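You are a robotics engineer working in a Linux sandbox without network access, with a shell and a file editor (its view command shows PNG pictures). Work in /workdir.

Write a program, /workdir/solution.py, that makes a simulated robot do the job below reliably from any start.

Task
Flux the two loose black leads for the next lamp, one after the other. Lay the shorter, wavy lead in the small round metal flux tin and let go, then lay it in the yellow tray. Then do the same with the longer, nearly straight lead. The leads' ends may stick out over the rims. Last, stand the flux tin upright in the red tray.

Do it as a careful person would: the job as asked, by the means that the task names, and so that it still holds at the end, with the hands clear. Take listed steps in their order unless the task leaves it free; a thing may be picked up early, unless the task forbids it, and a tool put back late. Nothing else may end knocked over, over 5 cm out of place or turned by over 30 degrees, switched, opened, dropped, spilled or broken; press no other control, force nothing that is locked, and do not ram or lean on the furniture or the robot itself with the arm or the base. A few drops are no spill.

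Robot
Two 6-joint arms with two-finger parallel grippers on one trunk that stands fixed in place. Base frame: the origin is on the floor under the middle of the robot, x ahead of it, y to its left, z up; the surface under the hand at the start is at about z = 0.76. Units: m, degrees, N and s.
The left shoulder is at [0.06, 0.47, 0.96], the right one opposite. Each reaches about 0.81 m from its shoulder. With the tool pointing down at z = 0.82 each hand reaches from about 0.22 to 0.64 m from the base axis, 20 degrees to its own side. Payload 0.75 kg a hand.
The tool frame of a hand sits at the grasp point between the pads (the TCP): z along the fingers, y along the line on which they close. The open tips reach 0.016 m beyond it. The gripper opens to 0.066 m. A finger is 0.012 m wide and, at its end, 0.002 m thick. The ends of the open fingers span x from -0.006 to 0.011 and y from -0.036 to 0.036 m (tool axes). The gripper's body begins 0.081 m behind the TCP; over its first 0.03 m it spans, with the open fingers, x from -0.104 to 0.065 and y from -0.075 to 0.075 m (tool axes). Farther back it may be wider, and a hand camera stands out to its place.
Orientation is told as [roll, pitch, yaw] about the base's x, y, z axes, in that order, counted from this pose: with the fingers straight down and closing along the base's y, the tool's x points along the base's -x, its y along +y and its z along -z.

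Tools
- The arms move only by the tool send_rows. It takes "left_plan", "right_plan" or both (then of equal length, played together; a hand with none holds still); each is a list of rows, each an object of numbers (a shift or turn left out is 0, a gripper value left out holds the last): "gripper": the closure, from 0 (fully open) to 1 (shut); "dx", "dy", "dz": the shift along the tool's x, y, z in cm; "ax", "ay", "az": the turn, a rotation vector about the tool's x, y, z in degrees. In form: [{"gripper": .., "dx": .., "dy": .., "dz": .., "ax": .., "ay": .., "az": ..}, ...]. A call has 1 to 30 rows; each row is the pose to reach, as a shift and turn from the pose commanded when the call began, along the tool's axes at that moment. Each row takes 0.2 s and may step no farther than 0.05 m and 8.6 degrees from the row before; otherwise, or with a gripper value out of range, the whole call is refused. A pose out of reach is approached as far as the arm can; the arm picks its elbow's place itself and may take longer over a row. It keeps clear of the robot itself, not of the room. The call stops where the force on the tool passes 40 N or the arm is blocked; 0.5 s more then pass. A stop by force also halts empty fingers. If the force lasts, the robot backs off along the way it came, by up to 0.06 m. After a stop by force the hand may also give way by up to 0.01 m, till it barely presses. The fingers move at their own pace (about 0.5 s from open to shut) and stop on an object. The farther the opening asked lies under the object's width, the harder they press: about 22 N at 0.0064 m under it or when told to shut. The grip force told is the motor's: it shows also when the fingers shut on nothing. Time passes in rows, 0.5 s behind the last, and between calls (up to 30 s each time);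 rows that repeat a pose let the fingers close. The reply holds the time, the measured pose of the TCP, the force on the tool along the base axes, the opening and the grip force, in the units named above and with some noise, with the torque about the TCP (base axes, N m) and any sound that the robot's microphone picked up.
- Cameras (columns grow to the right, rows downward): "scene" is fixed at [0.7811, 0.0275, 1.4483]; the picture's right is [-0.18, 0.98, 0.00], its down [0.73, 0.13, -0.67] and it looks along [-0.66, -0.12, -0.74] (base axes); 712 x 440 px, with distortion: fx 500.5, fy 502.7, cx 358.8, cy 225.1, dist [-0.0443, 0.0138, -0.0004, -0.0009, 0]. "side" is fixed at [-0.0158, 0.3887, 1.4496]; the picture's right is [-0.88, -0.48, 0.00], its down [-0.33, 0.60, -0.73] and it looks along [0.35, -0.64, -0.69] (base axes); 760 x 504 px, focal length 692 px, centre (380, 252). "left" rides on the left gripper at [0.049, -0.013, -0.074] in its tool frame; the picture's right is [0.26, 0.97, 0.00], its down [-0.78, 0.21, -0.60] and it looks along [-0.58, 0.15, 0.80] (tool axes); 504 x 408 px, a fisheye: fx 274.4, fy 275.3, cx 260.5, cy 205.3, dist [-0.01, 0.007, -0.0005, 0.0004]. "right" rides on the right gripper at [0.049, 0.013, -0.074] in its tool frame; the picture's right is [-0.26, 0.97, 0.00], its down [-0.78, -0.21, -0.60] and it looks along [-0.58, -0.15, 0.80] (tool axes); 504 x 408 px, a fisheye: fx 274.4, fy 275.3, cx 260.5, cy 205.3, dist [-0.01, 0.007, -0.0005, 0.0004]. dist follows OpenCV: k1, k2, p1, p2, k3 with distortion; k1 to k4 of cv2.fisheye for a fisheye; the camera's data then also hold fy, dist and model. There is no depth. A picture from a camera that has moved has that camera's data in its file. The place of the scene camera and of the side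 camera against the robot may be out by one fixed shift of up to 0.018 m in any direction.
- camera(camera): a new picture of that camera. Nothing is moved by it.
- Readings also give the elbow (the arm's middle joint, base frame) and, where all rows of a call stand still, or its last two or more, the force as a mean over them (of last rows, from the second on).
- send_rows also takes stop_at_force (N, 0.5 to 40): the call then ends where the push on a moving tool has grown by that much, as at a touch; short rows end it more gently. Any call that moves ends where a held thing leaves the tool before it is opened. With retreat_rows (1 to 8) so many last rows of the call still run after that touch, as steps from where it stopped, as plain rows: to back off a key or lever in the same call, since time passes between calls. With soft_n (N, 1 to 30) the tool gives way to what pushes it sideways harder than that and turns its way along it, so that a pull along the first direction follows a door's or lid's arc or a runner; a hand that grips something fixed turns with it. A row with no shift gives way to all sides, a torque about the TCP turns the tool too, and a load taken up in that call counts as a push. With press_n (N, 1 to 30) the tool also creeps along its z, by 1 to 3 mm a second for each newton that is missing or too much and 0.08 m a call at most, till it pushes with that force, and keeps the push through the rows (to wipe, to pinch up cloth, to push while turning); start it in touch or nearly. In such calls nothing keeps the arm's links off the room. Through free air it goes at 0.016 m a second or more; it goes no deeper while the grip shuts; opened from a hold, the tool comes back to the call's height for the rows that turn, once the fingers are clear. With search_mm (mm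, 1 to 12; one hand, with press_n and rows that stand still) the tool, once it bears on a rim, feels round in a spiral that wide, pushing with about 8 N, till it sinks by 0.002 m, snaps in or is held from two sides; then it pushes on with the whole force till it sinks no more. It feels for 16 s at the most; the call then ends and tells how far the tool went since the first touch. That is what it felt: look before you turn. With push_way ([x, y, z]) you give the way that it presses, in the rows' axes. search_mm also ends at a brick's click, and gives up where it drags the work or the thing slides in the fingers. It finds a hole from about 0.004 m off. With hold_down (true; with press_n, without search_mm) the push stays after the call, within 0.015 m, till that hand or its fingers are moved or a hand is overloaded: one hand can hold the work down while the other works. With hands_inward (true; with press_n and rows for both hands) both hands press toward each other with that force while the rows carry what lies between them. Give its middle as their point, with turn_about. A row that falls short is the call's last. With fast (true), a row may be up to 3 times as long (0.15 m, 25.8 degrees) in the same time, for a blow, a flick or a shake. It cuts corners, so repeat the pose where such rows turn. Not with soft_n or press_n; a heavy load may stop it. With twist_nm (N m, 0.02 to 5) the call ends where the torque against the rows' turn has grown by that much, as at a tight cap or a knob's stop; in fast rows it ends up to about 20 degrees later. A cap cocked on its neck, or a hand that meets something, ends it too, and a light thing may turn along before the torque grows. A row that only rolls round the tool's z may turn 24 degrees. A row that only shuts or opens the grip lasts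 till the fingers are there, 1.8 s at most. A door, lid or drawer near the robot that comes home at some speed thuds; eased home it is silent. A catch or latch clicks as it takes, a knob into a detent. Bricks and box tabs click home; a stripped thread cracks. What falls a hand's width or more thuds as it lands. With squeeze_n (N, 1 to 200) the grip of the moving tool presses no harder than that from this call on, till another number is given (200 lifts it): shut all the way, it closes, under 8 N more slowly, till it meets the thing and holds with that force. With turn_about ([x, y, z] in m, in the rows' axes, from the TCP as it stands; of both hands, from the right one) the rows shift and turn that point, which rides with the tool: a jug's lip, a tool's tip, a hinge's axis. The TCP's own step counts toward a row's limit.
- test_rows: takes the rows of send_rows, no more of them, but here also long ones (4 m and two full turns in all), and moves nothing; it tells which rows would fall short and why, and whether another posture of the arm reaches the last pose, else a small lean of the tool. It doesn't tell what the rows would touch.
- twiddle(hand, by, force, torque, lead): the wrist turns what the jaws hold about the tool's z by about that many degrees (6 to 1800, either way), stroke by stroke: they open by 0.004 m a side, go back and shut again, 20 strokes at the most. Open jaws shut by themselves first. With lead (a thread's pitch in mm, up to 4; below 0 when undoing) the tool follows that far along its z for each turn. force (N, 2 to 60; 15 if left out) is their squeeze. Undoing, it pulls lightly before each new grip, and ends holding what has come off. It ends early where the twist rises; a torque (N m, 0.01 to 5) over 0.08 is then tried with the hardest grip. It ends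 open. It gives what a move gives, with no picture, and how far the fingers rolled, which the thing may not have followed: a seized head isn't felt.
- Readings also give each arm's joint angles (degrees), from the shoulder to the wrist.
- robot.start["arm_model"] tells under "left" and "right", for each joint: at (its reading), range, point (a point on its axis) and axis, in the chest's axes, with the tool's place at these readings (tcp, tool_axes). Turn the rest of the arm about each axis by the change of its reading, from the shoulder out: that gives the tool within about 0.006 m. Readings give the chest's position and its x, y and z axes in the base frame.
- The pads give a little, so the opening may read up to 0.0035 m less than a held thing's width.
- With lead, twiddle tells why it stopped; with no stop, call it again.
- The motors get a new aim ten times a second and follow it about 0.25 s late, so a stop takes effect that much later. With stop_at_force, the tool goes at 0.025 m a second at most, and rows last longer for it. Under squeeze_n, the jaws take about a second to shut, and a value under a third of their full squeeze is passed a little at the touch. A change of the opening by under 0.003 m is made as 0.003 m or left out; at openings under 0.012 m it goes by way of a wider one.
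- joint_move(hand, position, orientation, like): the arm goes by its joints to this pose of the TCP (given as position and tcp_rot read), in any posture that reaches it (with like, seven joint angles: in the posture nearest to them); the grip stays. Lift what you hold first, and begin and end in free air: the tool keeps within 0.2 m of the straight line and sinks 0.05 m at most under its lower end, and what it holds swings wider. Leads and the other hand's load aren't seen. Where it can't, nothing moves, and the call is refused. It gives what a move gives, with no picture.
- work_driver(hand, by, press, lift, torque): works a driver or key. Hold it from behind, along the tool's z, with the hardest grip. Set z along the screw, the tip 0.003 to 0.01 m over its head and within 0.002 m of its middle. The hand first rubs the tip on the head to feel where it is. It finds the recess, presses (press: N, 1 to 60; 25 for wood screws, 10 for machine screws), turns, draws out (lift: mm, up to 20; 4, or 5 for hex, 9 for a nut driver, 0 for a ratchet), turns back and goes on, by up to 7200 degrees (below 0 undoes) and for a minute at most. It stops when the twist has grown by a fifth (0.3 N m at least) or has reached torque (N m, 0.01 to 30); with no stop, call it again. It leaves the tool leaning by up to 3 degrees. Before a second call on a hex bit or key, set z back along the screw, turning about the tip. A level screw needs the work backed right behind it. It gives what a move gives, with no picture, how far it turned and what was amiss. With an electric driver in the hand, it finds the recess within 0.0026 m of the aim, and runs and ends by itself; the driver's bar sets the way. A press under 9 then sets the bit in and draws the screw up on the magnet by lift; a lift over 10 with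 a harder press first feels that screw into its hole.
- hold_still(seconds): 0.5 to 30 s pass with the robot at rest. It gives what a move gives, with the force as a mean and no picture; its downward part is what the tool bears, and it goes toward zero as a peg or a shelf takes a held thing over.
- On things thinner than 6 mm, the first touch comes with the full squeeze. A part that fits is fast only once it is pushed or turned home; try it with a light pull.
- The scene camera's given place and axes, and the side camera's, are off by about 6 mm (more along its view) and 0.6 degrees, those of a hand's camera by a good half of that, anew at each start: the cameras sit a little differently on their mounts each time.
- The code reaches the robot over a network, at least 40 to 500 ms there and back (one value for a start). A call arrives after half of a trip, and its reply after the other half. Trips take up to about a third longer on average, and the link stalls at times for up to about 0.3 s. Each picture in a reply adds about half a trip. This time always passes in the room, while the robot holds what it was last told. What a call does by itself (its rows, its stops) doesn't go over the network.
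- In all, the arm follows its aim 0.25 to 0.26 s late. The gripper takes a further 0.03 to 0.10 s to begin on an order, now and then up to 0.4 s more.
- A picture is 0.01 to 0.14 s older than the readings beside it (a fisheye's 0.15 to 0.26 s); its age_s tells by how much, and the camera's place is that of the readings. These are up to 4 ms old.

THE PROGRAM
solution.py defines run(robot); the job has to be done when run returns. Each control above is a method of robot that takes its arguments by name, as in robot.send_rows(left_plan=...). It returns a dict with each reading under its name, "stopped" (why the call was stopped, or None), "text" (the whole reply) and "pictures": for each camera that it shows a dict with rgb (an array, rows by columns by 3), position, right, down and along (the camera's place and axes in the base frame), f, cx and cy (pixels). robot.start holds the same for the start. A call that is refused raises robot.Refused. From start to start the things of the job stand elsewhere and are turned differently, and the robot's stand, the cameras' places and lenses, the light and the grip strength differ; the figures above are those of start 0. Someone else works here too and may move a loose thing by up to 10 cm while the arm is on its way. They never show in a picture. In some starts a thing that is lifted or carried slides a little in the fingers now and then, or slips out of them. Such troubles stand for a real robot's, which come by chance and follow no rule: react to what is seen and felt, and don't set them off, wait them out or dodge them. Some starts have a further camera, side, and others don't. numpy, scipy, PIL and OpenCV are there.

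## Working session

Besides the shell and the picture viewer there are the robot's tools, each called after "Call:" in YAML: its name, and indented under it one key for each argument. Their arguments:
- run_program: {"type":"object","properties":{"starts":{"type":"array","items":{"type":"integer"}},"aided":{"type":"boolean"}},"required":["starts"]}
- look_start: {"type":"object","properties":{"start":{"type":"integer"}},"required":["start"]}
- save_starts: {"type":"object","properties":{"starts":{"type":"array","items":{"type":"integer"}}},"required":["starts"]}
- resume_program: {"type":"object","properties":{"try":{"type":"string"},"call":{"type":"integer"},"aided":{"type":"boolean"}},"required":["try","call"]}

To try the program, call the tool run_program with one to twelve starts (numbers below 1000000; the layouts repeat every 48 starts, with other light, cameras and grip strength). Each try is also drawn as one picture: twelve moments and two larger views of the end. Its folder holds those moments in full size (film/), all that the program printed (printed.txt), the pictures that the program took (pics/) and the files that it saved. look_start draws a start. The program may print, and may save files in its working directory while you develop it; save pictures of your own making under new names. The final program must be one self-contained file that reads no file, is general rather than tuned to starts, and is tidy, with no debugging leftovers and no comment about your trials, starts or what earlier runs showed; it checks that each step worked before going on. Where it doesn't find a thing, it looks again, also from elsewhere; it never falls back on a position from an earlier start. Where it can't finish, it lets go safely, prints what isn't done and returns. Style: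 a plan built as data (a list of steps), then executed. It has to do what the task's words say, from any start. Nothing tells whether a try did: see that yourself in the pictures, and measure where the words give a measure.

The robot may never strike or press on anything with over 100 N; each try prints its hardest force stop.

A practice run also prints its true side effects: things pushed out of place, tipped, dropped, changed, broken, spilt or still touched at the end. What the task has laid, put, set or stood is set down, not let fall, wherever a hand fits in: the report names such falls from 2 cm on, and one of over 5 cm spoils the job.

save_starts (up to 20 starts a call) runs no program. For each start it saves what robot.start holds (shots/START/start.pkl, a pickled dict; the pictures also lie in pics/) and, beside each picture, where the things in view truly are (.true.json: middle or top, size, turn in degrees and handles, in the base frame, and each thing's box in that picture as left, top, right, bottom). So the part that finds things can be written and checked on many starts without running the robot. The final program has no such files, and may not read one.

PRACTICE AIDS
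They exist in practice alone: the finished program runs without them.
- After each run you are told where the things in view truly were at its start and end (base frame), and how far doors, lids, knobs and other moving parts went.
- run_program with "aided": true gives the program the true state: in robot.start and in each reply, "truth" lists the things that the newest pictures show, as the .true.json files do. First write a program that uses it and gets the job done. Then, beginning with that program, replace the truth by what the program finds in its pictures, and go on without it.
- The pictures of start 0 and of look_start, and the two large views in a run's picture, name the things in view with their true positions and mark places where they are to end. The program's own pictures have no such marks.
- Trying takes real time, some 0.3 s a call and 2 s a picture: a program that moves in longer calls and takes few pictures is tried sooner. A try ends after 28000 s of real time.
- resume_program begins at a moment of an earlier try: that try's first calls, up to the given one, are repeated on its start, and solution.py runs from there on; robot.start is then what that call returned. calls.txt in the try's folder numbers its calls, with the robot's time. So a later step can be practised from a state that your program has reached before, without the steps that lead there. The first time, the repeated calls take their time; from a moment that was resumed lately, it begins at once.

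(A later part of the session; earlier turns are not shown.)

```bash
cd /workdir && ls -la . src dev && cat src/a_head.py src/b_view.py
```

```text
.:
total 36
drwxr-xr-x  8 agent agent 4096 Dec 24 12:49 .
drwxr-xr-x 22 root  root  4096 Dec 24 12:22 ..
drwxr-xr-x  3 agent agent 4096 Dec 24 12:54 dev
drwxr-xr-x  2 agent agent 4096 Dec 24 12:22 pics
drwxr-xr-x  9 agent agent 4096 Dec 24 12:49 runs
drwxr-xr-x 36 agent agent 4096 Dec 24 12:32 shots
-rw-r--r--  1 agent agent 1516 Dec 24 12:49 solution.py
drwxr-xr-x  2 agent agent 4096 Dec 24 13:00 src
drwxr-xr-x  3 agent agent 4096 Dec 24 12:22 start0

dev:
total 7576
drwxr-xr-x 3 agent agent    4096 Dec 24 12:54 .
drwxr-xr-x 8 agent agent    4096 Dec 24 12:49 ..
drwxr-xr-x 2 agent agent    4096 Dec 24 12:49 __pycache__
-rw-r--r-- 1 agent agent     141 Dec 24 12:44 an1.py
-rw-r--r-- 1 agent agent    3662 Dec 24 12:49 arm0.py
-rw-r--r-- 1 agent agent    2186 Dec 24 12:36 cam.py
-rw-r--r-- 1 agent agent    1873 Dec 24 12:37 exp.py
-rw-r--r-- 1 agent agent    5726 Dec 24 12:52 finger.pkl
-rw-r--r-- 1 agent agent    1559 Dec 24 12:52 fitfinger.py
-rw-r--r-- 1 agent agent    2794 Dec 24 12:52 fitfinger2.py
-rw-r--r-- 1 agent agent    2039 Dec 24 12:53 fitfinger3.py
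-rw-r--r-- 1 agent agent    1080 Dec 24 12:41 kin.py
-rw-r--r-- 1 agent agent     470 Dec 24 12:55 lead_s.pkl
-rw-r--r-- 1 agent agent     633 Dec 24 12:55 lead_w.pkl
-rw-r--r-- 1 agent agent    5283 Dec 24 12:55 leadfit.py
-rw-r--r-- 1 agent agent    1162 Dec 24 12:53 leadview.py
-rw-r--r-- 1 agent agent 2018278 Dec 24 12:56 m.png
-rw-r--r-- 1 agent agent 3246743 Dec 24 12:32 m2.png
-rw-r--r-- 1 agent agent     690 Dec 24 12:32 mont.py
-rw-r--r-- 1 agent agent 1098169 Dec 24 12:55 ms.png
-rw-r--r-- 1 agent agent 1304057 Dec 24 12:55 mw.png
-rw-r--r-- 1 agent agent     467 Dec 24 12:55 o.txt

src:
total 40
drwxr-xr-x 2 agent agent  4096 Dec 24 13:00 .
drwxr-xr-x 8 agent agent  4096 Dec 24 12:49 ..
-rw-r--r-- 1 agent agent  2607 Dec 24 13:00 a_head.py
-rw-r--r-- 1 agent agent  9393 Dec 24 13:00 b_view.py
-rw-r--r-- 1 agent agent 14925 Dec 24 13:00 c_things.py
"""Flux two leads in the tin, lay them in the yellow tray, and stand the tin in the red tray.

The job is a list of steps, each of which takes one thing to another. Things are found roughly in any
picture by their shape and colour, and measured exactly by the working hand's camera, close up, because
only that camera's place against the fingertips can be known well. Lengths are in m, angles in degrees.
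"""
from dataclasses import dataclass
from itertools import product

import cv2
import numpy as np
from scipy.interpolate import CubicSpline
from scipy.spatial.transform import Rotation

BENCH = 0.76
WORK_AREA = ((0.17, -0.48), (0.64, 0.32))
UP = np.array([0.0, 0.0, 1.0])
TOOL_DOWN = np.diag([-1.0, 1.0, -1.0])


# ---------------------------------------------------------------- geometry

def turn(axis, degrees):
    """Rotation matrix about the coordinate axis 0, 1 or 2."""
    c, s = np.cos(np.radians(degrees)), np.sin(np.radians(degrees))
    i, j = (axis + 1) % 3, (axis + 2) % 3
    matrix = np.eye(3)
    matrix[i, i] = matrix[j, j] = c
    matrix[i, j], matrix[j, i] = -s, s
    return matrix


def spin(vector):
    """Rotation matrix of a rotation vector."""
    return Rotation.from_rotvec(vector, degrees=True).as_matrix()


def spin_of(matrix):
    return Rotation.from_matrix(matrix).as_rotvec(degrees=True)


def length(vector):
    return np.linalg.norm(vector, axis=-1)


def unit(vector):
    return vector / (length(vector)[..., None] + 1e-12)


def heading(vector):
    return np.degrees(np.arctan2(vector[1], vector[0]))


def wrap(degrees, period=360.0):
    return (degrees + period / 2) % period - period / 2


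def ramp(value, low, high):
    """0 up to low, 1 from high on."""
    return np.clip((value - low) / (high - low), 0.0, 1.0)


@dataclass
class Pose:
    p: np.ndarray
    R: np.ndarray

    def __matmul__(self, other):
        return Pose(self.p + self.R @ other.p, self.R @ other.R)

    def inverse(self):
        return Pose(-self.R.T @ self.p, self.R.T)

    def apply(self, points):
        return np.asarray(points) @ self.R.T + self.p

    def shifted(self, shift):
        return Pose(self.p + shift, self.R)

    def raised(self, height):
        return self.shifted(height * UP)

    def turned(self, rotation, about):
        return Pose(about + rotation @ (self.p - about), rotation @ self.R)

    def toward(self, other, fraction):
        return Pose(self.p + fraction * (other.p - self.p), spin(fraction * spin_of(other.R @ self.R.T)) @ self.R)


class Failed(Exception):
    """An attempt went wrong, so that the step has to be tried again."""


# ---------------------------------------------------------------- pictures

# A finger's outline in the tool frame, y counted outward from its pad: down the outer edge, across the tip, up
# the inner edge. With the further corners it encloses the whole finger.
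FINGER_OUTLINE = np.array([[16.0, 20.6, -20.9], [9.1, 0.2, 18.9], [-0.8, -0.3, 17.0], [-27.0, 7.2, -51.5]]) / 1000
FINGER_CORNERS = np.array([[27, 4, -38], [28, 28, -38], [26, 30, -52], [20, 32, -70], [20, 3, -70], [-29, 4, -70],
                           [-30, 32, -70]]) / 1000
FINGERTIP = np.array([0.004, 0.0, 0.017])


def on_finger(points, side, opening):
    """Places points of the finger model on one finger (side -1 or 1), in the tool frame."""
    return (points + [0.0, opening / 2, 0.0]) * [1, side, 1]


class View:
    """A picture that tells the colour seen at points in space."""

    def __init__(self, picture):
        self.lens = picture
        self.eye = np.array(picture["position"], float)
        u, _, v = np.linalg.svd(np.array([picture["right"], picture["down"], picture["along"]], float))
        self.axes = u @ v
        self.rgb = cv2.GaussianBlur(np.asarray(picture["rgb"], np.float32), (0, 0), 0.6)
        self.clear = np.ones(self.rgb.shape[:2], np.float32)
        self.fisheye = picture.get("model") == "fisheye"
        if self.fisheye:
            rows, columns = np.indices(self.clear.shape)
            self.clear[np.hypot(columns - picture["cx"], rows - picture["cy"]) > picture["f"]] = 0

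    def project(self, points):
        x, y, z = np.moveaxis((points - self.eye) @ self.axes.T, -1, 0)
        k = self.lens.get("dist", np.zeros(5))
        if self.fisheye:
            radius = np.hypot(x, y) + 1e-12
            angle = np.arctan2(radius, z)
            scale = angle * np.polyval([k[3], k[2], k[1], k[0], 1.0], angle ** 2) / radius
            u, v = x * scale, y * scale
        else:
            x, y = (np.clip(c / np.maximum(z, 1e-6), -1.5, 1.5) for c in (x, y))
            r2 = x * x + y * y
            scale = np.polyval([k[4], k[1], k[0], 1.0], r2)
            u = x * scale + 2 * k[2] * x * y + k[3] * (r2 + 2 * x * x)
            v = y * scale + 2 * k[3] * x * y + k[2] * (r2 + 2 * y * y)
        f = self.lens["f"]
        return np.stack([u * f + self.lens["cx"], v * self.lens.get("fy", f) + self.lens["cy"]], -1)

    def colours(self, points):
        """The colours at a grid of points, and which of these points the picture shows."""
        pixels = self.project(points).astype(np.float32)
        return (cv2.remap(self.rgb, pixels, None, cv2.INTER_LINEAR, borderMode=cv2.BORDER_REPLICATE),
                cv2.remap(self.clear, pixels, None, cv2.INTER_LINEAR) > 0.99)

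    def pixel_size(self, point):
        return length(point - self.eye) / self.lens["f"]

    def onto(self, points, height):
        """Where the rays to the points meet a level plane."""
        rays = points - self.eye
        return self.eye + rays * ((height - self.eye[2]) / rays[..., 2:])

    def across(self, points, tangents):
        """Directions across a curve, as the camera sees it."""
        return unit(np.cross(tangents, points - self.eye))

    def profiles(self, points, directions, offsets):
        return self.colours(points[:, None] + directions[:, None] * np.asarray(offsets)[:, None])

    def hide_fingers(self, tool, opening):
        for side in (-1, 1):
            corners = on_finger(np.vstack([FINGER_OUTLINE, FINGER_CORNERS]), side, opening)
            points = np.vstack([corners, ((corners[:, None] + corners) / 2).reshape(-1, 3)])
            hull = cv2.convexHull(self.project(tool.apply(points)).round().astype(np.int32))
            cv2.fillConvexPoly(self.clear, hull, 0)
            cv2.polylines(self.clear, [hull], True, 0, 5)


class Plan:
    """A view laid out from above on a level plane, over a box of places and a margin round it."""

    def __init__(self, view, box, height, cell, margin):
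        self.cell, self.height = cell, height
        self.margin = int(np.ceil(margin / cell))
        self.low = np.array(box[0], float)
        self.size = np.ceil((np.array(box[1]) - self.low) / cell).astype(int)
        x, y = np.meshgrid(*(self.low[i] + cell * np.arange(-self.margin, self.size[i] + self.margin)
                             for i in (0, 1)), indexing="ij")
        self.rgb, self.seen = view.colours(np.dstack([x, y, np.full_like(x, height)]))
        self.middle = self.place(self.size / 2)

    def place(self, index):
        return np.append(self.low + self.cell * np.asarray(index), self.height)

    def inner(self, layer, shift=(0, 0)):
        """The part of a layer that lies over the box, shifted by whole cells."""
        i, j = self.margin + shift[0], self.margin + shift[1]
        return layer[i:i + self.size[0], j:j + self.size[1]]

    def total(self, layers, offsets):
        """For every place in the box, the sum of the layers' values, each at its offset from that place."""
        shifts = np.clip(np.round(offsets[:, :2] / self.cell), -self.margin, self.margin).astype(int)
        result = np.zeros(self.size, np.float32)
        for layer, shift in zip(layers, shifts):
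            result += self.inner(layer, shift)
        return result

    def lines(self, channel, flank, count):
        """For each of some directions: the channel along a short line, and along its two flanks."""
        for angle in np.arange(count) * np.pi / count:
            along = np.array([np.sin(angle), np.cos(angle)])
            kernel = np.zeros((9, 9), np.float32)
            cv2.line(kernel, *(np.round(4 + s * 2.4 * along).astype(int).tolist() for s in (-1, 1)), 1.0)
            line = cv2.filter2D(channel, -1, kernel / kernel.sum())
            shift = np.array([along[1], -along[0]]) * flank / self.cell
            yield line, *(cv2.warpAffine(line, np.c_[np.eye(2), s * shift], line.shape[1::-1],
                                         borderMode=cv2.BORDER_REPLICATE) for s in (-1, 1))


def direction_index(tangents, count):
    return np.round(np.arctan2(tangents[:, 1], tangents[:, 0]) * count / np.pi).astype(int) % count


def peak(scores):
    index = np.unravel_index(scores.argmax(), scores.shape)
    return float(scores[index]), index


def best_offsets(strength, offsets, reach):
    """For each profile: the offset of its strongest feature within reach, and that feature's strength."""
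    best = (strength * (1 - 0.4 * (offsets / reach) ** 2) - (abs(offsets) > reach)).argmax(1)
    return offsets[best], strength[np.arange(len(best)), best]


def fit_pose(pose, measure, reaches, slack):
    """Moves a pose till its model lies on the features that are seen near it.

    measure(pose, reach) gives model points, directions, the features' offsets along these, and weights.
    slack: how far the pose may well shift along, and turn about, the base axes.
    """
    stiffness = np.diag(0.001 / np.r_[slack[:3], np.radians(slack[3:])])
    total = np.zeros(6)
    for reach in reaches:
        points, directions, offsets, weights = measure(pose, reach)
        rows = np.hstack([directions, np.cross(points - pose.p, directions)])
        step = np.zeros(6)
        for scale in (1.0, 0.5, 0.25):
            w = weights / np.sqrt(1 + ((rows @ step - offsets) / (scale * reach)) ** 2)
            step = np.linalg.lstsq(np.vstack([rows * w[:, None], stiffness]),
                                   np.r_[offsets * w, -stiffness @ total], rcond=None)[0]
        total += step
        pose = Pose(pose.p + step[:3], spin(np.degrees(step[3:])) @ pose.R)
    return pose


def joined(parts):
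    return tuple(np.concatenate(column) for column in zip(*parts))


def camera_shift(picture, tool, opening):
    """How far a hand's camera sits from its stated place (tool axes), judged by the fingers' outline."""
    view = View(picture)
    pieces = [(0, np.linspace(0.35, 0.95, 12)), (1, np.linspace(0.25, 0.75, 4)), (2, np.linspace(0.03, 0.5, 12))]
    edge = np.diff(FINGER_OUTLINE, axis=0)
    outline = np.vstack([FINGER_OUTLINE[i] + np.outer(part, edge[i]) for i, part in pieces])
    ahead = outline + np.vstack([np.outer(np.ones_like(part), edge[i]) for i, part in pieces])
    points, onward = (tool.apply(np.vstack([on_finger(c, side, opening) for side in (-1, 1)])) - tool.p
                      for c in (outline, ahead))
    tangents = (onward - points) * np.repeat([-1, 1], len(outline))[:, None]

    def rise(pose, offsets, half):
        at = pose.apply(points)
        outward = view.across(at, tangents)
        inside, outside = (np.log(view.profiles(at, outward, offsets + s * half)[0].max(-1) + 20) for s in (-1, 1))
        return at, outward, outside - inside

    def measure(pose, reach):
        offsets = np.linspace(-reach, reach, 41)
        at, outward, strength = rise(pose, offsets, 0.0005)
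        found, strength = best_offsets(strength, offsets, reach)
        return at, outward, found, 3 * ramp(strength, 0.1, 0.4)

    steps = np.arange(-0.009, 0.0091, 0.0015)
    guesses = [Pose(tool.p + np.array(shift) @ view.axes, np.eye(3))
               for shift in product(steps, steps, (-0.006, 0.0, 0.006))]
    guess = max(guesses, key=lambda pose: np.clip(rise(pose, np.zeros(1), 0.0013)[2], -1, 1).mean())
    fitted = fit_pose(guess, measure, (0.003, 0.002, 0.0015, 0.001), (0.005,) * 3 + (0.01,) * 3)
    return tool.R.T @ (tool.p - fitted.p)
```

```bash
cd /workdir && cat src/c_things.py && cat dev/arm0.py dev/cam.py dev/leadview.py dev/mont.py dev/kin.py
```

```text
# ---------------------------------------------------------------- the things, and how they are found

@dataclass
class Sighting:
    pose: Pose
    quality: float
    seen: float


def box_around(point, half):
    return point[:2] - half, point[:2] + half


class Lead:
    """A stiff black lead: bare end, red cores, sheath, red cores, plug. Its x axis runs along it to the plug."""
    RADIUS = 0.0018
    DIRECTIONS = 12
    GOOD = 0.72

    def __init__(self, name, course_mm, balance_mm):
        """course_mm: the middle line as it lies on the bench; its second point and the last but two end the sheath."""
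        self.name, self.pose = name, None
        course = np.array(course_mm) / 1000
        knots = np.r_[0, np.cumsum(length(np.diff(course, axis=0)))]
        self.curve = CubicSpline(knots, course)
        self.sheath = np.arange(knots[1], knots[-3], 0.004)
        self.cores = np.array([[0.003, knots[1]], knots[-3:-1]])
        self.plug = np.linspace(knots[-2] + 0.003, knots[-1] - 0.002, 3)
        along = np.linspace(0, knots[-1], 90)
        self.body = self.curve(along)
        self.radii = np.where(along > knots[-2], 2 * self.RADIUS, self.RADIUS)
        self.beyond = np.vstack([self.curve(end) + np.outer([0.008, 0.012, 0.016], sign * self.curve(end, 1))
                                 for end, sign in ((0, -1), (knots[-1], 1))])
        self.balance = np.array(balance_mm) / 1000
        self.middle = along[length(self.body - self.balance).argmin()]

    def at(self, pose, along):
        """Points and tangents, at distances along the lead."""
        return pose.apply(self.curve(along)), unit(self.curve(along, 1)) @ pose.R.T

    @staticmethod
    def darkness(line, left, right):
        """How much darker than both its flanks a line is, in the red or the green channel."""
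        flank = np.minimum(left, right)[..., :2]
        return ((flank - line[..., :2]) / (flank + 25)).max(-1)

    @staticmethod
    def redness(rgb):
        return (rgb[..., 0] - rgb[..., 1]) / (rgb[..., 0] + rgb[..., 1] + 30)

    @staticmethod
    def scales(view, point):
        """How far from the lead its flanks are taken, and how much of its contrast this camera keeps."""
        pixel = view.pixel_size(point)
        return max(0.0036, 2.4 * pixel), min(1.0, 0.0011 / pixel)

    def dark_profiles(self, view, points, tangents, offsets, flank=0.0):
        usual, sharpness = self.scales(view, points.mean(0))
        across = view.across(points, tangents)
        colours, seen = zip(*(view.profiles(points, across, np.asarray(offsets) + s * max(usual, flank))
                              for s in (0, -1, 1)))
        return across, self.darkness(*colours) / sharpness, np.all(seen, 0)

    def red_profile(self, view, points, tangents):
        flank, sharpness = self.scales(view, points.mean(0))
        offsets = [-1.5 * flank, 1.5 * flank, -0.0015, 0.0, 0.0015]
        rgb, seen = view.profiles(points, view.across(points, tangents), offsets)
        red = self.redness(rgb)
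        return (red[:, 2:].max(1) - red[:, :2].max(1)) / sharpness, seen.all(1)

    def measure(self, view, pose, reach):
        points, tangents = self.at(pose, self.sheath)
        offsets = np.linspace(-reach, reach, 25)
        across, dark, seen = self.dark_profiles(view, points, tangents, offsets)
        found, dark = best_offsets(dark * seen, offsets, reach)
        parts = [(points, across, found, ramp(dark, 0.06, 0.25))]
        shifts = np.linspace(-2 * reach, 2 * reach, 25)
        for end, sign in ((self.cores[0, 1], -1), (self.cores[1, 0], 1)):
            point, tangent = self.at(pose, np.array([end]))
            (red, seen), (black, also) = (
                self.red_profile(view, point + (shifts + s * sign * 0.002)[:, None] * tangent, tangent) for s in (1, -1))
            found, rise = best_offsets(((ramp(red, 0, 0.3) - ramp(black, 0, 0.3)) * seen * also)[None], shifts, 2 * reach)
            onward = np.cross(unit(point - view.eye), view.across(point, tangent))
            parts.append((point, onward, found * (onward * tangent).sum(), 2 * ramp(rise, 0.15, 0.5)))
        return joined(parts)

    def judge(self, view, pose):
        """How well the picture shows the lead at this pose."""
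        near = [-0.0007, 0.0, 0.0007]
        _, dark, seen = self.dark_profiles(view, *self.at(pose, self.sheath), near)
        seen = seen.all(1)
        quality = (ramp(dark.max(1), 0.04, 0.22) * seen).sum() / max(seen.sum(), 8)
        for core in self.cores:
            red, shown = self.red_profile(view, *self.at(pose, np.linspace(*core, 5)[1:-1]))
            quality -= 0.1 * (1 - ramp(red.mean(), 0.02, 0.1)) if shown.all() else 0.04
        _, dark, shown = self.dark_profiles(view, *self.at(pose, self.plug), [-0.0018, 0.0018], 0.009)
        quality -= 0.1 * (1 - ramp(dark.min(1).mean(), 0.05, 0.25)) if shown.all() else 0.04
        beyond = pose.apply(self.beyond)
        _, dark, shown = self.dark_profiles(view, beyond, np.repeat(beyond[[2, 5]] - beyond[[0, 3]], 3, 0), near)
        quality -= 0.15 * (ramp(dark, 0.06, 0.25) * shown).max(1).mean()
        return quality, seen.mean()

    def refine(self, views, pose, slack, reaches=(0.006, 0.005, 0.004, 0.003, 0.002, 0.002)):
        pose = fit_pose(pose, lambda at, reach: joined(self.measure(v, at, reach) for v in views), reaches, slack)
        quality, seen = np.array([self.judge(view, pose) for view in views]).T
        return Sighting(pose, np.average(quality, weights=seen + 1e-6), seen.max())

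    def guesses(self, view, box, height, attitudes):
        """The likeliest poses in the box, by matching the lead's shape to dark lines and red spots."""
        plan = Plan(view, box, height, 0.0015, 0.12)
        flank, sharpness = self.scales(view, plan.middle)
        spread = np.ones((3, 3), np.uint8)
        seen = cv2.erode(plan.seen.astype(np.uint8), np.ones((7, 7), np.uint8)) > 0
        dark = [cv2.dilate(np.where(seen, ramp(self.darkness(*line) / sharpness, 0.04, 0.3), 0.4).astype(np.float32),
                           spread) for line in plan.lines(plan.rgb, 1.2 * flank, self.DIRECTIONS)]
        red = cv2.morphologyEx(self.redness(plan.rgb), cv2.MORPH_TOPHAT, np.ones((7, 7), np.uint8))
        red = cv2.dilate((1.5 * ramp(red / sharpness, 0.03, 0.12) * seen).astype(np.float32), spread, iterations=2)
        along = np.r_[self.sheath[::2], self.cores.mean(1)]
        found = []
        for attitude in attitudes:
            matches = []
            for yaw in range(0, 360, 4):
                pose = Pose(plan.middle, turn(2, yaw) @ attitude)
                points, tangents = self.at(pose, along)
                flat = view.onto(points, height)
                tangents = view.onto(points + 0.001 * tangents, height) - flat
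                layers = [dark[i] for i in direction_index(tangents[:-2], self.DIRECTIONS)] + [red, red]
                score, index = peak(plan.total(layers, flat - plan.middle))
                matches.append((score, Pose(plan.place(index), pose.R)))
            found += [match for i, match in enumerate(matches)
                      if match[0] >= max(matches[i - 1][0], matches[(i + 1) % len(matches)][0])]
        return [pose for _, pose in sorted(found, key=lambda match: -match[0])]

    def find(self, views, box, height=None):
        """Looks for the lead lying flat on the bench or, given a height, in any attitude near that height."""
        if height is None:
            guesses = self.guesses(views[0], box, BENCH + 0.003, [np.eye(3), turn(0, 180)])[:8]
            slack = (0.02, 0.02, 0.001, 2, 2, 10)
        else:
            attitudes = [turn(1, pitch) @ turn(0, roll) for pitch in (0, -16, 16) for roll in range(0, 360, 45)]
            guesses = self.guesses(views[0], box, height, attitudes)[:24]
            slack = (0.02, 0.02, 0.01, 15, 15, 15)
        sightings = [self.refine(views, guess, slack) for guess in guesses]
        return max(sightings, key=lambda s: s.quality + 0.5 * min(s.seen, 0.7))


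class Tin:
    """The flux tin: a bright ring round a pale disc. Its origin is the middle of its rim."""
    RADIUS, HEIGHT, DEPTH = 0.0315, 0.023, 0.016
    GOOD = 0.6
    ANGLES = np.arange(48) * np.pi / 24
    OUTWARD = np.c_[np.cos(ANGLES), np.sin(ANGLES), np.zeros(48)]
    ROUND = np.cross(UP, OUTWARD)

    def __init__(self, name):
        self.name, self.pose = name, None
        self.body = np.vstack([self.RADIUS * self.OUTWARD, self.RADIUS * self.OUTWARD - self.HEIGHT * UP])
        self.radii = np.zeros(len(self.body))

    def walls(self, points):
        """How far points lie outside the wall, the height of its rim, and that of the floor inside it."""
        return length((points - self.pose.p)[..., :2]) - self.RADIUS, self.pose.p[2], self.pose.p[2] - self.DEPTH

    @staticmethod
    def glint(line, left, right):
        return (line - 0.6 * np.maximum(left, right) - 0.4 * np.minimum(left, right)) / (line + 25)

    def rim_profiles(self, view, pose, offsets):
        points = pose.apply(self.RADIUS * self.OUTWARD)
        across = view.across(points, self.ROUND @ pose.R.T)
        flank = max(0.002, 1.8 * view.pixel_size(pose.p))
        colours, seen = zip(*(view.profiles(points, across, offsets + s * flank) for s in (0, -1, 1)))
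        return points, across, self.glint(*(rgb.mean(-1) for rgb in colours)), np.all(seen, 0)

    def measure(self, view, pose, reach):
        offsets = np.linspace(-reach, reach, 25)
        points, across, glint, seen = self.rim_profiles(view, pose, offsets)
        found, glint = best_offsets(glint * seen, offsets, reach)
        return points, across, found, ramp(glint, 0.02, 0.15)

    def refine(self, view, pose, slack):
        pose = fit_pose(pose, lambda at, reach: self.measure(view, at, reach), (0.003, 0.002, 0.0015, 0.001), slack)
        _, _, glint, seen = self.rim_profiles(view, pose, np.linspace(-0.0006, 0.0006, 3))
        seen = seen.all(1)
        quality = (ramp(glint.max(1), 0.0, 0.1) * seen).sum() / max(seen.sum(), 12)
        rgb, shown = view.colours(pose.apply(self.OUTWARD * np.array([0.006, 0.012, 0.018, 0.04, 0.045])[:, None, None]))
        if shown[:3].sum() > 10 and shown[3:].sum() > 10:
            flux, round_it = np.median(rgb[:3][shown[:3]], 0), np.median(rgb[3:][shown[3:]], 0)
            quality -= 0.5 * (1 - ramp(flux[1] / (round_it[1] + 1), 1.0, 1.3))
            quality -= 0.5 * ramp(np.ptp(flux) / (flux.max() + 1), 0.35, 0.5)
        else:
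            quality -= 0.5
        return Sighting(pose, quality, seen.mean())

    def find(self, views, box, height=None):
        view = views[0]
        plan = Plan(view, box, BENCH + self.HEIGHT if height is None else height, 0.001, 0.04)
        grey = plan.rgb.mean(-1)
        flank = max(0.0025, 1.8 * view.pixel_size(plan.middle))
        glints = [cv2.dilate((ramp(self.glint(*line), 0.0, 0.15) * plan.seen).astype(np.float32), np.ones((2, 2)))
                  for line in plan.lines(grey, flank, 12)]
        scores = plan.total([glints[i] for i in direction_index(self.ROUND, 12)], self.RADIUS * self.OUTWARD)
        green = np.log(plan.rgb[..., 1] + 20)
        pale = cv2.blur(green, (25, 25)) - cv2.blur(green, (81, 81))
        scores += 15 * ramp(plan.inner(pale), 0.0, 0.3)
        slack = (0.02, 0.02, 0.006, 3, 3, 0.01) if view.fisheye else (0.02, 0.02, 0.001, 0.5, 0.5, 0.01)
        sightings = []
        for _ in range(8):
            _, index = peak(scores)
            cv2.circle(scores, (int(index[1]), int(index[0])), 5, 0, -1)
            sightings.append(self.refine(view, Pose(plan.place(index), np.eye(3)), slack))
        return max(sightings, key=lambda s: s.quality + 0.5 * min(s.seen, 0.7))


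class Tray:
    """A coloured tray. Its origin is the middle of its rim, and its x axis runs along its long side."""
    HALF, HEIGHT, DEPTH = np.array([0.07, 0.05]), 0.028, 0.025
    GOOD = 0.75

    def __init__(self, name, hue):
        self.name, self.hue, self.pose = name, hue, None

    def walls(self, points):
        """How far points lie outside the wall, the height of its rim, and that of the floor inside it."""
        over = abs(((points - self.pose.p) @ self.pose.R)[..., :2]) - (self.HALF - 0.002)
        return length(np.maximum(over, 0)) + np.minimum(over.max(-1), 0), self.pose.p[2], self.pose.p[2] - self.DEPTH

    def outline(self, view, pose):
        """The tray's corners, as seen on the plane of its rim, from its middle."""
        corners = np.array(list(product((-1, 1), (-1, 1))))
        rim = np.c_[corners * self.HALF, np.zeros(4)]
        foot = np.c_[corners * (self.HALF - 0.005), np.full(4, -self.HEIGHT)]
        return (view.onto(pose.apply(np.vstack([rim, foot])), pose.p[2]) - pose.p)[:, :2]

    def match(self, view, box, cell, yaws, expected):
        plan = Plan(view, box, BENCH + self.HEIGHT, cell, 0.13)
        hue, saturation, value = cv2.split(cv2.cvtColor(plan.rgb / 255, cv2.COLOR_RGB2HSV))
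        coloured = (abs(wrap(hue - self.hue)) < 18) & (saturation > 0.27) & (value > 0.15)
        votes = (np.where(coloured, 1.0, np.where(value < 0.25, -0.3, -1.0)) * plan.seen).astype(np.float32)
        x, y = np.indices(plan.size)
        best = (-np.inf,)
        for yaw in yaws:
            corners = self.outline(view, Pose(plan.middle, turn(2, yaw))) / cell + plan.margin
            shape = np.zeros((2 * plan.margin + 1,) * 2, np.float32)
            cv2.fillConvexPoly(shape, cv2.convexHull((16 * corners[:, ::-1]).round().astype(np.int32)), 1.0, shift=4)
            scores = cv2.matchTemplate(votes, shape, cv2.TM_CCORR)[:plan.size[0], :plan.size[1]] / shape.sum()
            if expected is not None:
                away = np.hypot(plan.low[0] + cell * x - expected.p[0], plan.low[1] + cell * y - expected.p[1])
                scores -= 0.5 * np.minimum(away, 0.04) + 0.0005 * abs(wrap(yaw - heading(expected.R[:, 0]), 180))
            score, index = peak(scores)
            if score > best[0]:
                best = score, index, yaw, shape
        _, (i, j), yaw, shape = best
        seen, coloured = (layer[i:i + len(shape), j:j + len(shape)] for layer in (plan.seen, coloured & plan.seen))
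        around = (cv2.dilate(shape, np.ones((3, 3)), iterations=int(0.012 / cell)) - shape) * seen
        quality = (coloured * shape).sum() / ((seen * shape).sum() + 1) - (coloured * around).sum() / (around.sum() + 1)
        return Sighting(Pose(plan.place((i, j)), turn(2, yaw)), quality, (seen * shape).sum() / shape.sum())

    def find(self, views, box, height=None):
        pose = self.match(views[0], box, 0.003, range(0, 180, 6), self.pose).pose
        for half, cell, yaws in ((0.03, 0.002, np.arange(-24, 25, 3)), (0.006, 0.001, np.arange(-3, 3.1))):
            sighting = self.match(views[0], box_around(pose.p, half), cell, heading(pose.R[:, 0]) + yaws, self.pose)
            pose = sighting.pose
        return sighting

exec(open('/workdir/src/a_head.py').read())
class Arm:
    PLAY = np.array([0.13, 1.1, 0.42, 0.1, 0.25, 0.22])
    def __init__(self, robot, side):
        self.robot, self.side = robot, side
        model = robot.start["arm_model"][side] if "arm_model" in robot.start else None
        self.shoulder=np.array([0.06,0.47 if side=='left' else -0.47,0.96]); self.links=(0.3059,0.3,0.2)
        self.read(robot.start)
        self.command = self.pose
        self.lag = {1: -self.PLAY.copy(), -1: self.PLAY.copy()}
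    def read(self, reply):
        rpy = reply[self.side + "_tcp_rot"]
        self.pose = Pose(np.array(reply[self.side + "_position"]), Rotation.from_euler("xyz", rpy, degrees=True).as_matrix() @ TOOL_DOWN)
        self.force = np.array(reply[self.side + "_wrist_force"]); self.width = reply[self.side + "_width"]; self.reply=reply
    def joints(self, pose):
        upper, fore, hand = self.links
        w = pose.p - hand * pose.R[:, 2] - self.shoulder
        elbow = np.arccos(np.clip((w @ w - upper**2 - fore**2) / (2 * upper * fore), -1, 1))
        lift = np.arctan2(np.hypot(w[0], w[1]), w[2]) - np.arctan2(fore * np.sin(elbow), upper + fore * np.cos(elbow))
        m = (turn(2, heading(w)) @ turn(1, np.degrees(lift + elbow))).T @ pose.R
        return np.array([heading(w), *np.degrees([lift, elbow, np.arctan2(m[1, 2], m[0, 2]), np.arccos(np.clip(m[2, 2], -1, 1)), np.arctan2(m[2, 1], -m[2, 0])])])
    def forward(self, q):
        upper = turn(2, q[0]) @ turn(1, q[1]); fore = upper @ turn(1, q[2]); hand = fore @ turn(2, q[3]) @ turn(1, q[4]) @ turn(2, q[5])
        return Pose(self.shoulder + sum(l * m[:, 2] for l, m in zip(self.links, (upper, fore, hand))), hand)
    def sag(self,q):
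        r=self.links[0]*np.sin(np.radians(q[1]))+self.links[1]*np.sin(np.radians(q[1]+q[2]))
        return np.array([0,max(0,4*(r-0.34)),0,0,0,0])
    def send(self, poses, width=None, **kw):
        for k in range(0,len(poses),30):
            rows=[]
            for p in poses[k:k+30]:
                d=self.command.inverse()@p
                r=dict(zip(('dx','dy','dz','ax','ay','az'),map(float,[*(100*d.p),*Rotation.from_matrix(d.R).as_rotvec(degrees=True)])))
                if width is not None: r['gripper']=float(np.clip(1-width/MAX_OPENING,0,1))
                rows.append(r)
            reply=self.robot.send_rows(**{self.side+'_plan':rows},**kw); self.read(reply)
            self.command=self.pose if reply['stopped'] else p
            if reply['stopped']: print('STOP',reply['stopped']); return
    def move(self, goal, width=None, step=0.022, learn=True):
        s=self.pose; w=Rotation.from_matrix(goal.R@s.R.T).as_rotvec(degrees=True)
        n=int(max(1,np.ceil(np.linalg.norm(goal.p-s.p)/step),np.ceil(np.linalg.norm(w)/5)))
        q0=q=self.joints(s); off=self.joints(self.command)-q; way=np.zeros(6); poses=[]
        for f in np.arange(1,n+1)/n:
            nq=self.joints(Pose(s.p+f*(goal.p-s.p),Rotation.from_rotvec(f*w,degrees=True).as_matrix()@s.R))
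            d=wrap(nq-q); way=np.where(abs(d)>0.02,np.sign(d),way); q=nq
            off=np.where(way==0,off,-self.sag(q)-np.where(way>0,self.lag[1],self.lag[-1]))
            poses.append(self.forward(q+off))
        self.send(poses+poses[-1:]*2,width)
        e=wrap(self.joints(self.pose)-q)
        if learn:
            m=way*wrap(q-q0)>0.1
            for sg in (1,-1): self.lag[sg]+=np.clip(e,-0.6,0.6)*m*np.where(way==sg,0.6,0.3)
        print(f'{self.side[0]} t={self.reply["t"]} n={n} goal',goal.p.round(3),'err mm',((self.pose.p-goal.p)*1000).round(1),'qerr',e.round(2),self.force)
def down(yaw,pitch=0): return turn(2,yaw)@turn(1,pitch)@TOOL_DOWN
import json, cv2, numpy as np, pickle, os
from scipy.spatial.transform import Rotation as Rot
def load(path):
    d=json.load(open(path+'.json')); d['rgb']=cv2.imread(path+'.png')[:,:,::-1].copy()
    for k in ('position','right','down','along'): d[k]=np.array(d[k])
    return d
def axes(c):
    A=np.array([c['right'],c['down'],c['along']],float); u,_,v=np.linalg.svd(A); return u@v
def proj(c,P,A=None,o=None):
    A=axes(c) if A is None else A; o=c['position'] if o is None else o
    q=(np.asarray(P,float)-o)@A.T
    x,y,z=q[...,0],q[...,1],q[...,2]
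    k=c.get('dist',[0]*5)
    if c.get('model')=='fisheye':
        r=np.hypot(x,y)+1e-12; t=np.arctan2(r,z); t2=t*t
        s=t*(1+t2*(k[0]+t2*(k[1]+t2*(k[2]+t2*k[3]))))/r; u,v=x*s,y*s
    else:
        x=x/z;y=y/z;r2=x*x+y*y; s=1+r2*(k[0]+r2*(k[1]+r2*k[4]))
        u=x*s+2*k[2]*x*y+k[3]*(r2+2*x*x); v=y*s+k[2]*(r2+2*y*y)+2*k[3]*x*y
    return np.stack([u*c['f']+c['cx'],v*c.get('fy',c['f'])+c['cy']],-1)
def rect(c,z,x0=0.15,x1=0.62,y0=-0.48,y1=0.3,res=0.001,A=None,o=None):
    X,Y=np.meshgrid(np.arange(x0,x1,res),np.arange(y0,y1,res),indexing='ij')
    uv=proj(c,np.stack([X,Y,0*X+z],-1),A,o).astype(np.float32)
    return cv2.remap(c['rgb'],uv[...,0],uv[...,1],cv2.INTER_CUBIC)
def truth(i):
    T={}
    for c in ['scene','left','right','side']:
        f=f'/workdir/shots/{i}/pics/000_{c}.true.json'
        if os.path.exists(f):
            for t in json.load(open(f))['things']: T[t['name']]=t
    return T
def start(i): return pickle.load(open(f'/workdir/shots/{i}/start.pkl','rb'))
def draw_truth(im,T,x0=0.15,y0=-0.48,res=0.001):
    f=lambda p:(int(round((p[1]-y0)/res)),int(round((p[0]-x0)/res)))
    for n,t in T.items():
        if 'tray' in n:
            a=np.radians(t['yaw']); u=np.array([np.cos(a),np.sin(a)]); v=np.array([-u[1],u[0]])
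            pts=[f(np.array(t['centre'][:2])+u*.07*i+v*.05*j) for i,j in((1,1),(1,-1),(-1,-1),(-1,1))]
            cv2.polylines(im,[np.array(pts)],True,(0,255,0),1)
        if n=='flux tin': cv2.circle(im,f(t['centre']),int(.0325/res),(0,255,0),1)
        if n in('connector lead','threaded housing wire'): cv2.drawMarker(im,f(t['centre']),(0,255,0),cv2.MARKER_CROSS,8)
import sys; sys.path.insert(0,'dev')
from mont import *; from cam import *; from kin import *
OFF={(13,'left'):[-0.0001,-0.0025,0.0026],(13,'right'):[0.0023,0.0009,-0.0031],(14,'left'):[0.0033,0.0009,-0.0009],(14,'right'):[0.0031,0.0031,-0.0007]}
def getlog(st):
    log=pickle.load(open(f'runs/006_start{st}/log.pkl','rb'))
    for e in log: e['pic']['position']=e['pic']['position']+e['R']@OFF[st,e['side']]
    return log
if __name__=='__main__':
  ims=[]
  for st,i,name in ((13,5,'threaded housing wire'),(14,5,'threaded housing wire'),(13,18,'connector lead'),(14,18,'connector lead')):
    e=getlog(st)[i]; t=truth(st)[name]; c=np.array(t['centre']); a=np.radians(t['yaw'])
    U,V=np.meshgrid(np.arange(-.11,.11,.00025),np.arange(.04,-.04,-.00025))
    P=c*[1,1,0]+U[...,None]*[np.cos(a),np.sin(a),0]+V[...,None]*[-np.sin(a),np.cos(a),0]+[0,0,0.762]
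    uv=proj(e['pic'],P).astype(np.float32); im=cv2.remap(e['pic']['rgb'][:,:,::-1],uv[...,0],uv[...,1],cv2.INTER_CUBIC).copy()
    for u in range(0,880,40): cv2.line(im,(u,0),(u,6),(0,0,255)); 
    for v in range(0,320,40): cv2.line(im,(0,v),(6,v),(0,0,255))
    ims.append(im)
  mont(ims,2,'dev/m.png')
import sys, cv2, numpy as np
def mont(imgs, cols, out, scale=1.0, labels=None):
    ims=[]
    for i,im in enumerate(imgs):
        if isinstance(im,str): im=cv2.imread(im)
        if scale!=1: im=cv2.resize(im,None,fx=scale,fy=scale,interpolation=cv2.INTER_AREA if scale<1 else cv2.INTER_CUBIC)
        im=im.copy()
        if labels: cv2.putText(im,str(labels[i]),(4,16),0,0.55,(0,255,255),2)
        ims.append(im)
    h=max(i.shape[0] for i in ims); w=max(i.shape[1] for i in ims)
    rows=(len(ims)+cols-1)//cols
    M=np.zeros((rows*h,cols*w,3),np.uint8)
    for k,im in enumerate(ims):
        r,c=divmod(k,cols); M[r*h:r*h+im.shape[0],c*w:c*w+im.shape[1]]=im
    cv2.imwrite(out,M)
import numpy as np
from scipy.spatial.transform import Rotation as Rot
R0=np.diag([-1.,1,-1])
def rot(rpy): return Rot.from_euler('xyz',rpy,degrees=True).as_matrix()@R0
def rx(a): c,s=np.cos(a),np.sin(a); return np.array([[1,0,0],[0,c,-s],[0,s,c]])
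def ry(a): c,s=np.cos(a),np.sin(a); return np.array([[c,0,s],[0,1,0],[-s,0,c]])
def rz(a): c,s=np.cos(a),np.sin(a); return np.array([[c,-s,0],[s,c,0],[0,0,1]])
L1,L2,L3=0.3059,0.3,0.2
def sh(side): return np.array([0.06,0.47 if side=='left' else -0.47,0.96])
def ik(side,p,R):
    w=p-L3*R[:,2]-sh(side); q1=np.arctan2(w[1],w[0]); r=np.hypot(w[0],w[1]); d=np.linalg.norm(w)
    c=(d*d-L1*L1-L2*L2)/(2*L1*L2)
    if abs(c)>1: return None
    q3=np.arccos(c); q2=np.arctan2(r,w[2])-np.arctan2(L2*np.sin(q3),L1+L2*np.cos(q3))
    M=(rz(q1)@ry(q2+q3)).T@R
    q5=np.arccos(np.clip(M[2,2],-1,1)); q4=np.arctan2(M[1,2],M[0,2]); q6=np.arctan2(M[2,1],-M[2,0])
    return np.array([q1,q2,q3,q4,q5,q6])
def fk(side,q):
    A=rz(q[0])@ry(q[1]); B=A@ry(q[2]); C=B@rz(q[3])@ry(q[4])@rz(q[5])
    return sh(side)+L1*A[:,2]+L2*B[:,2]+L3*C[:,2],C
```

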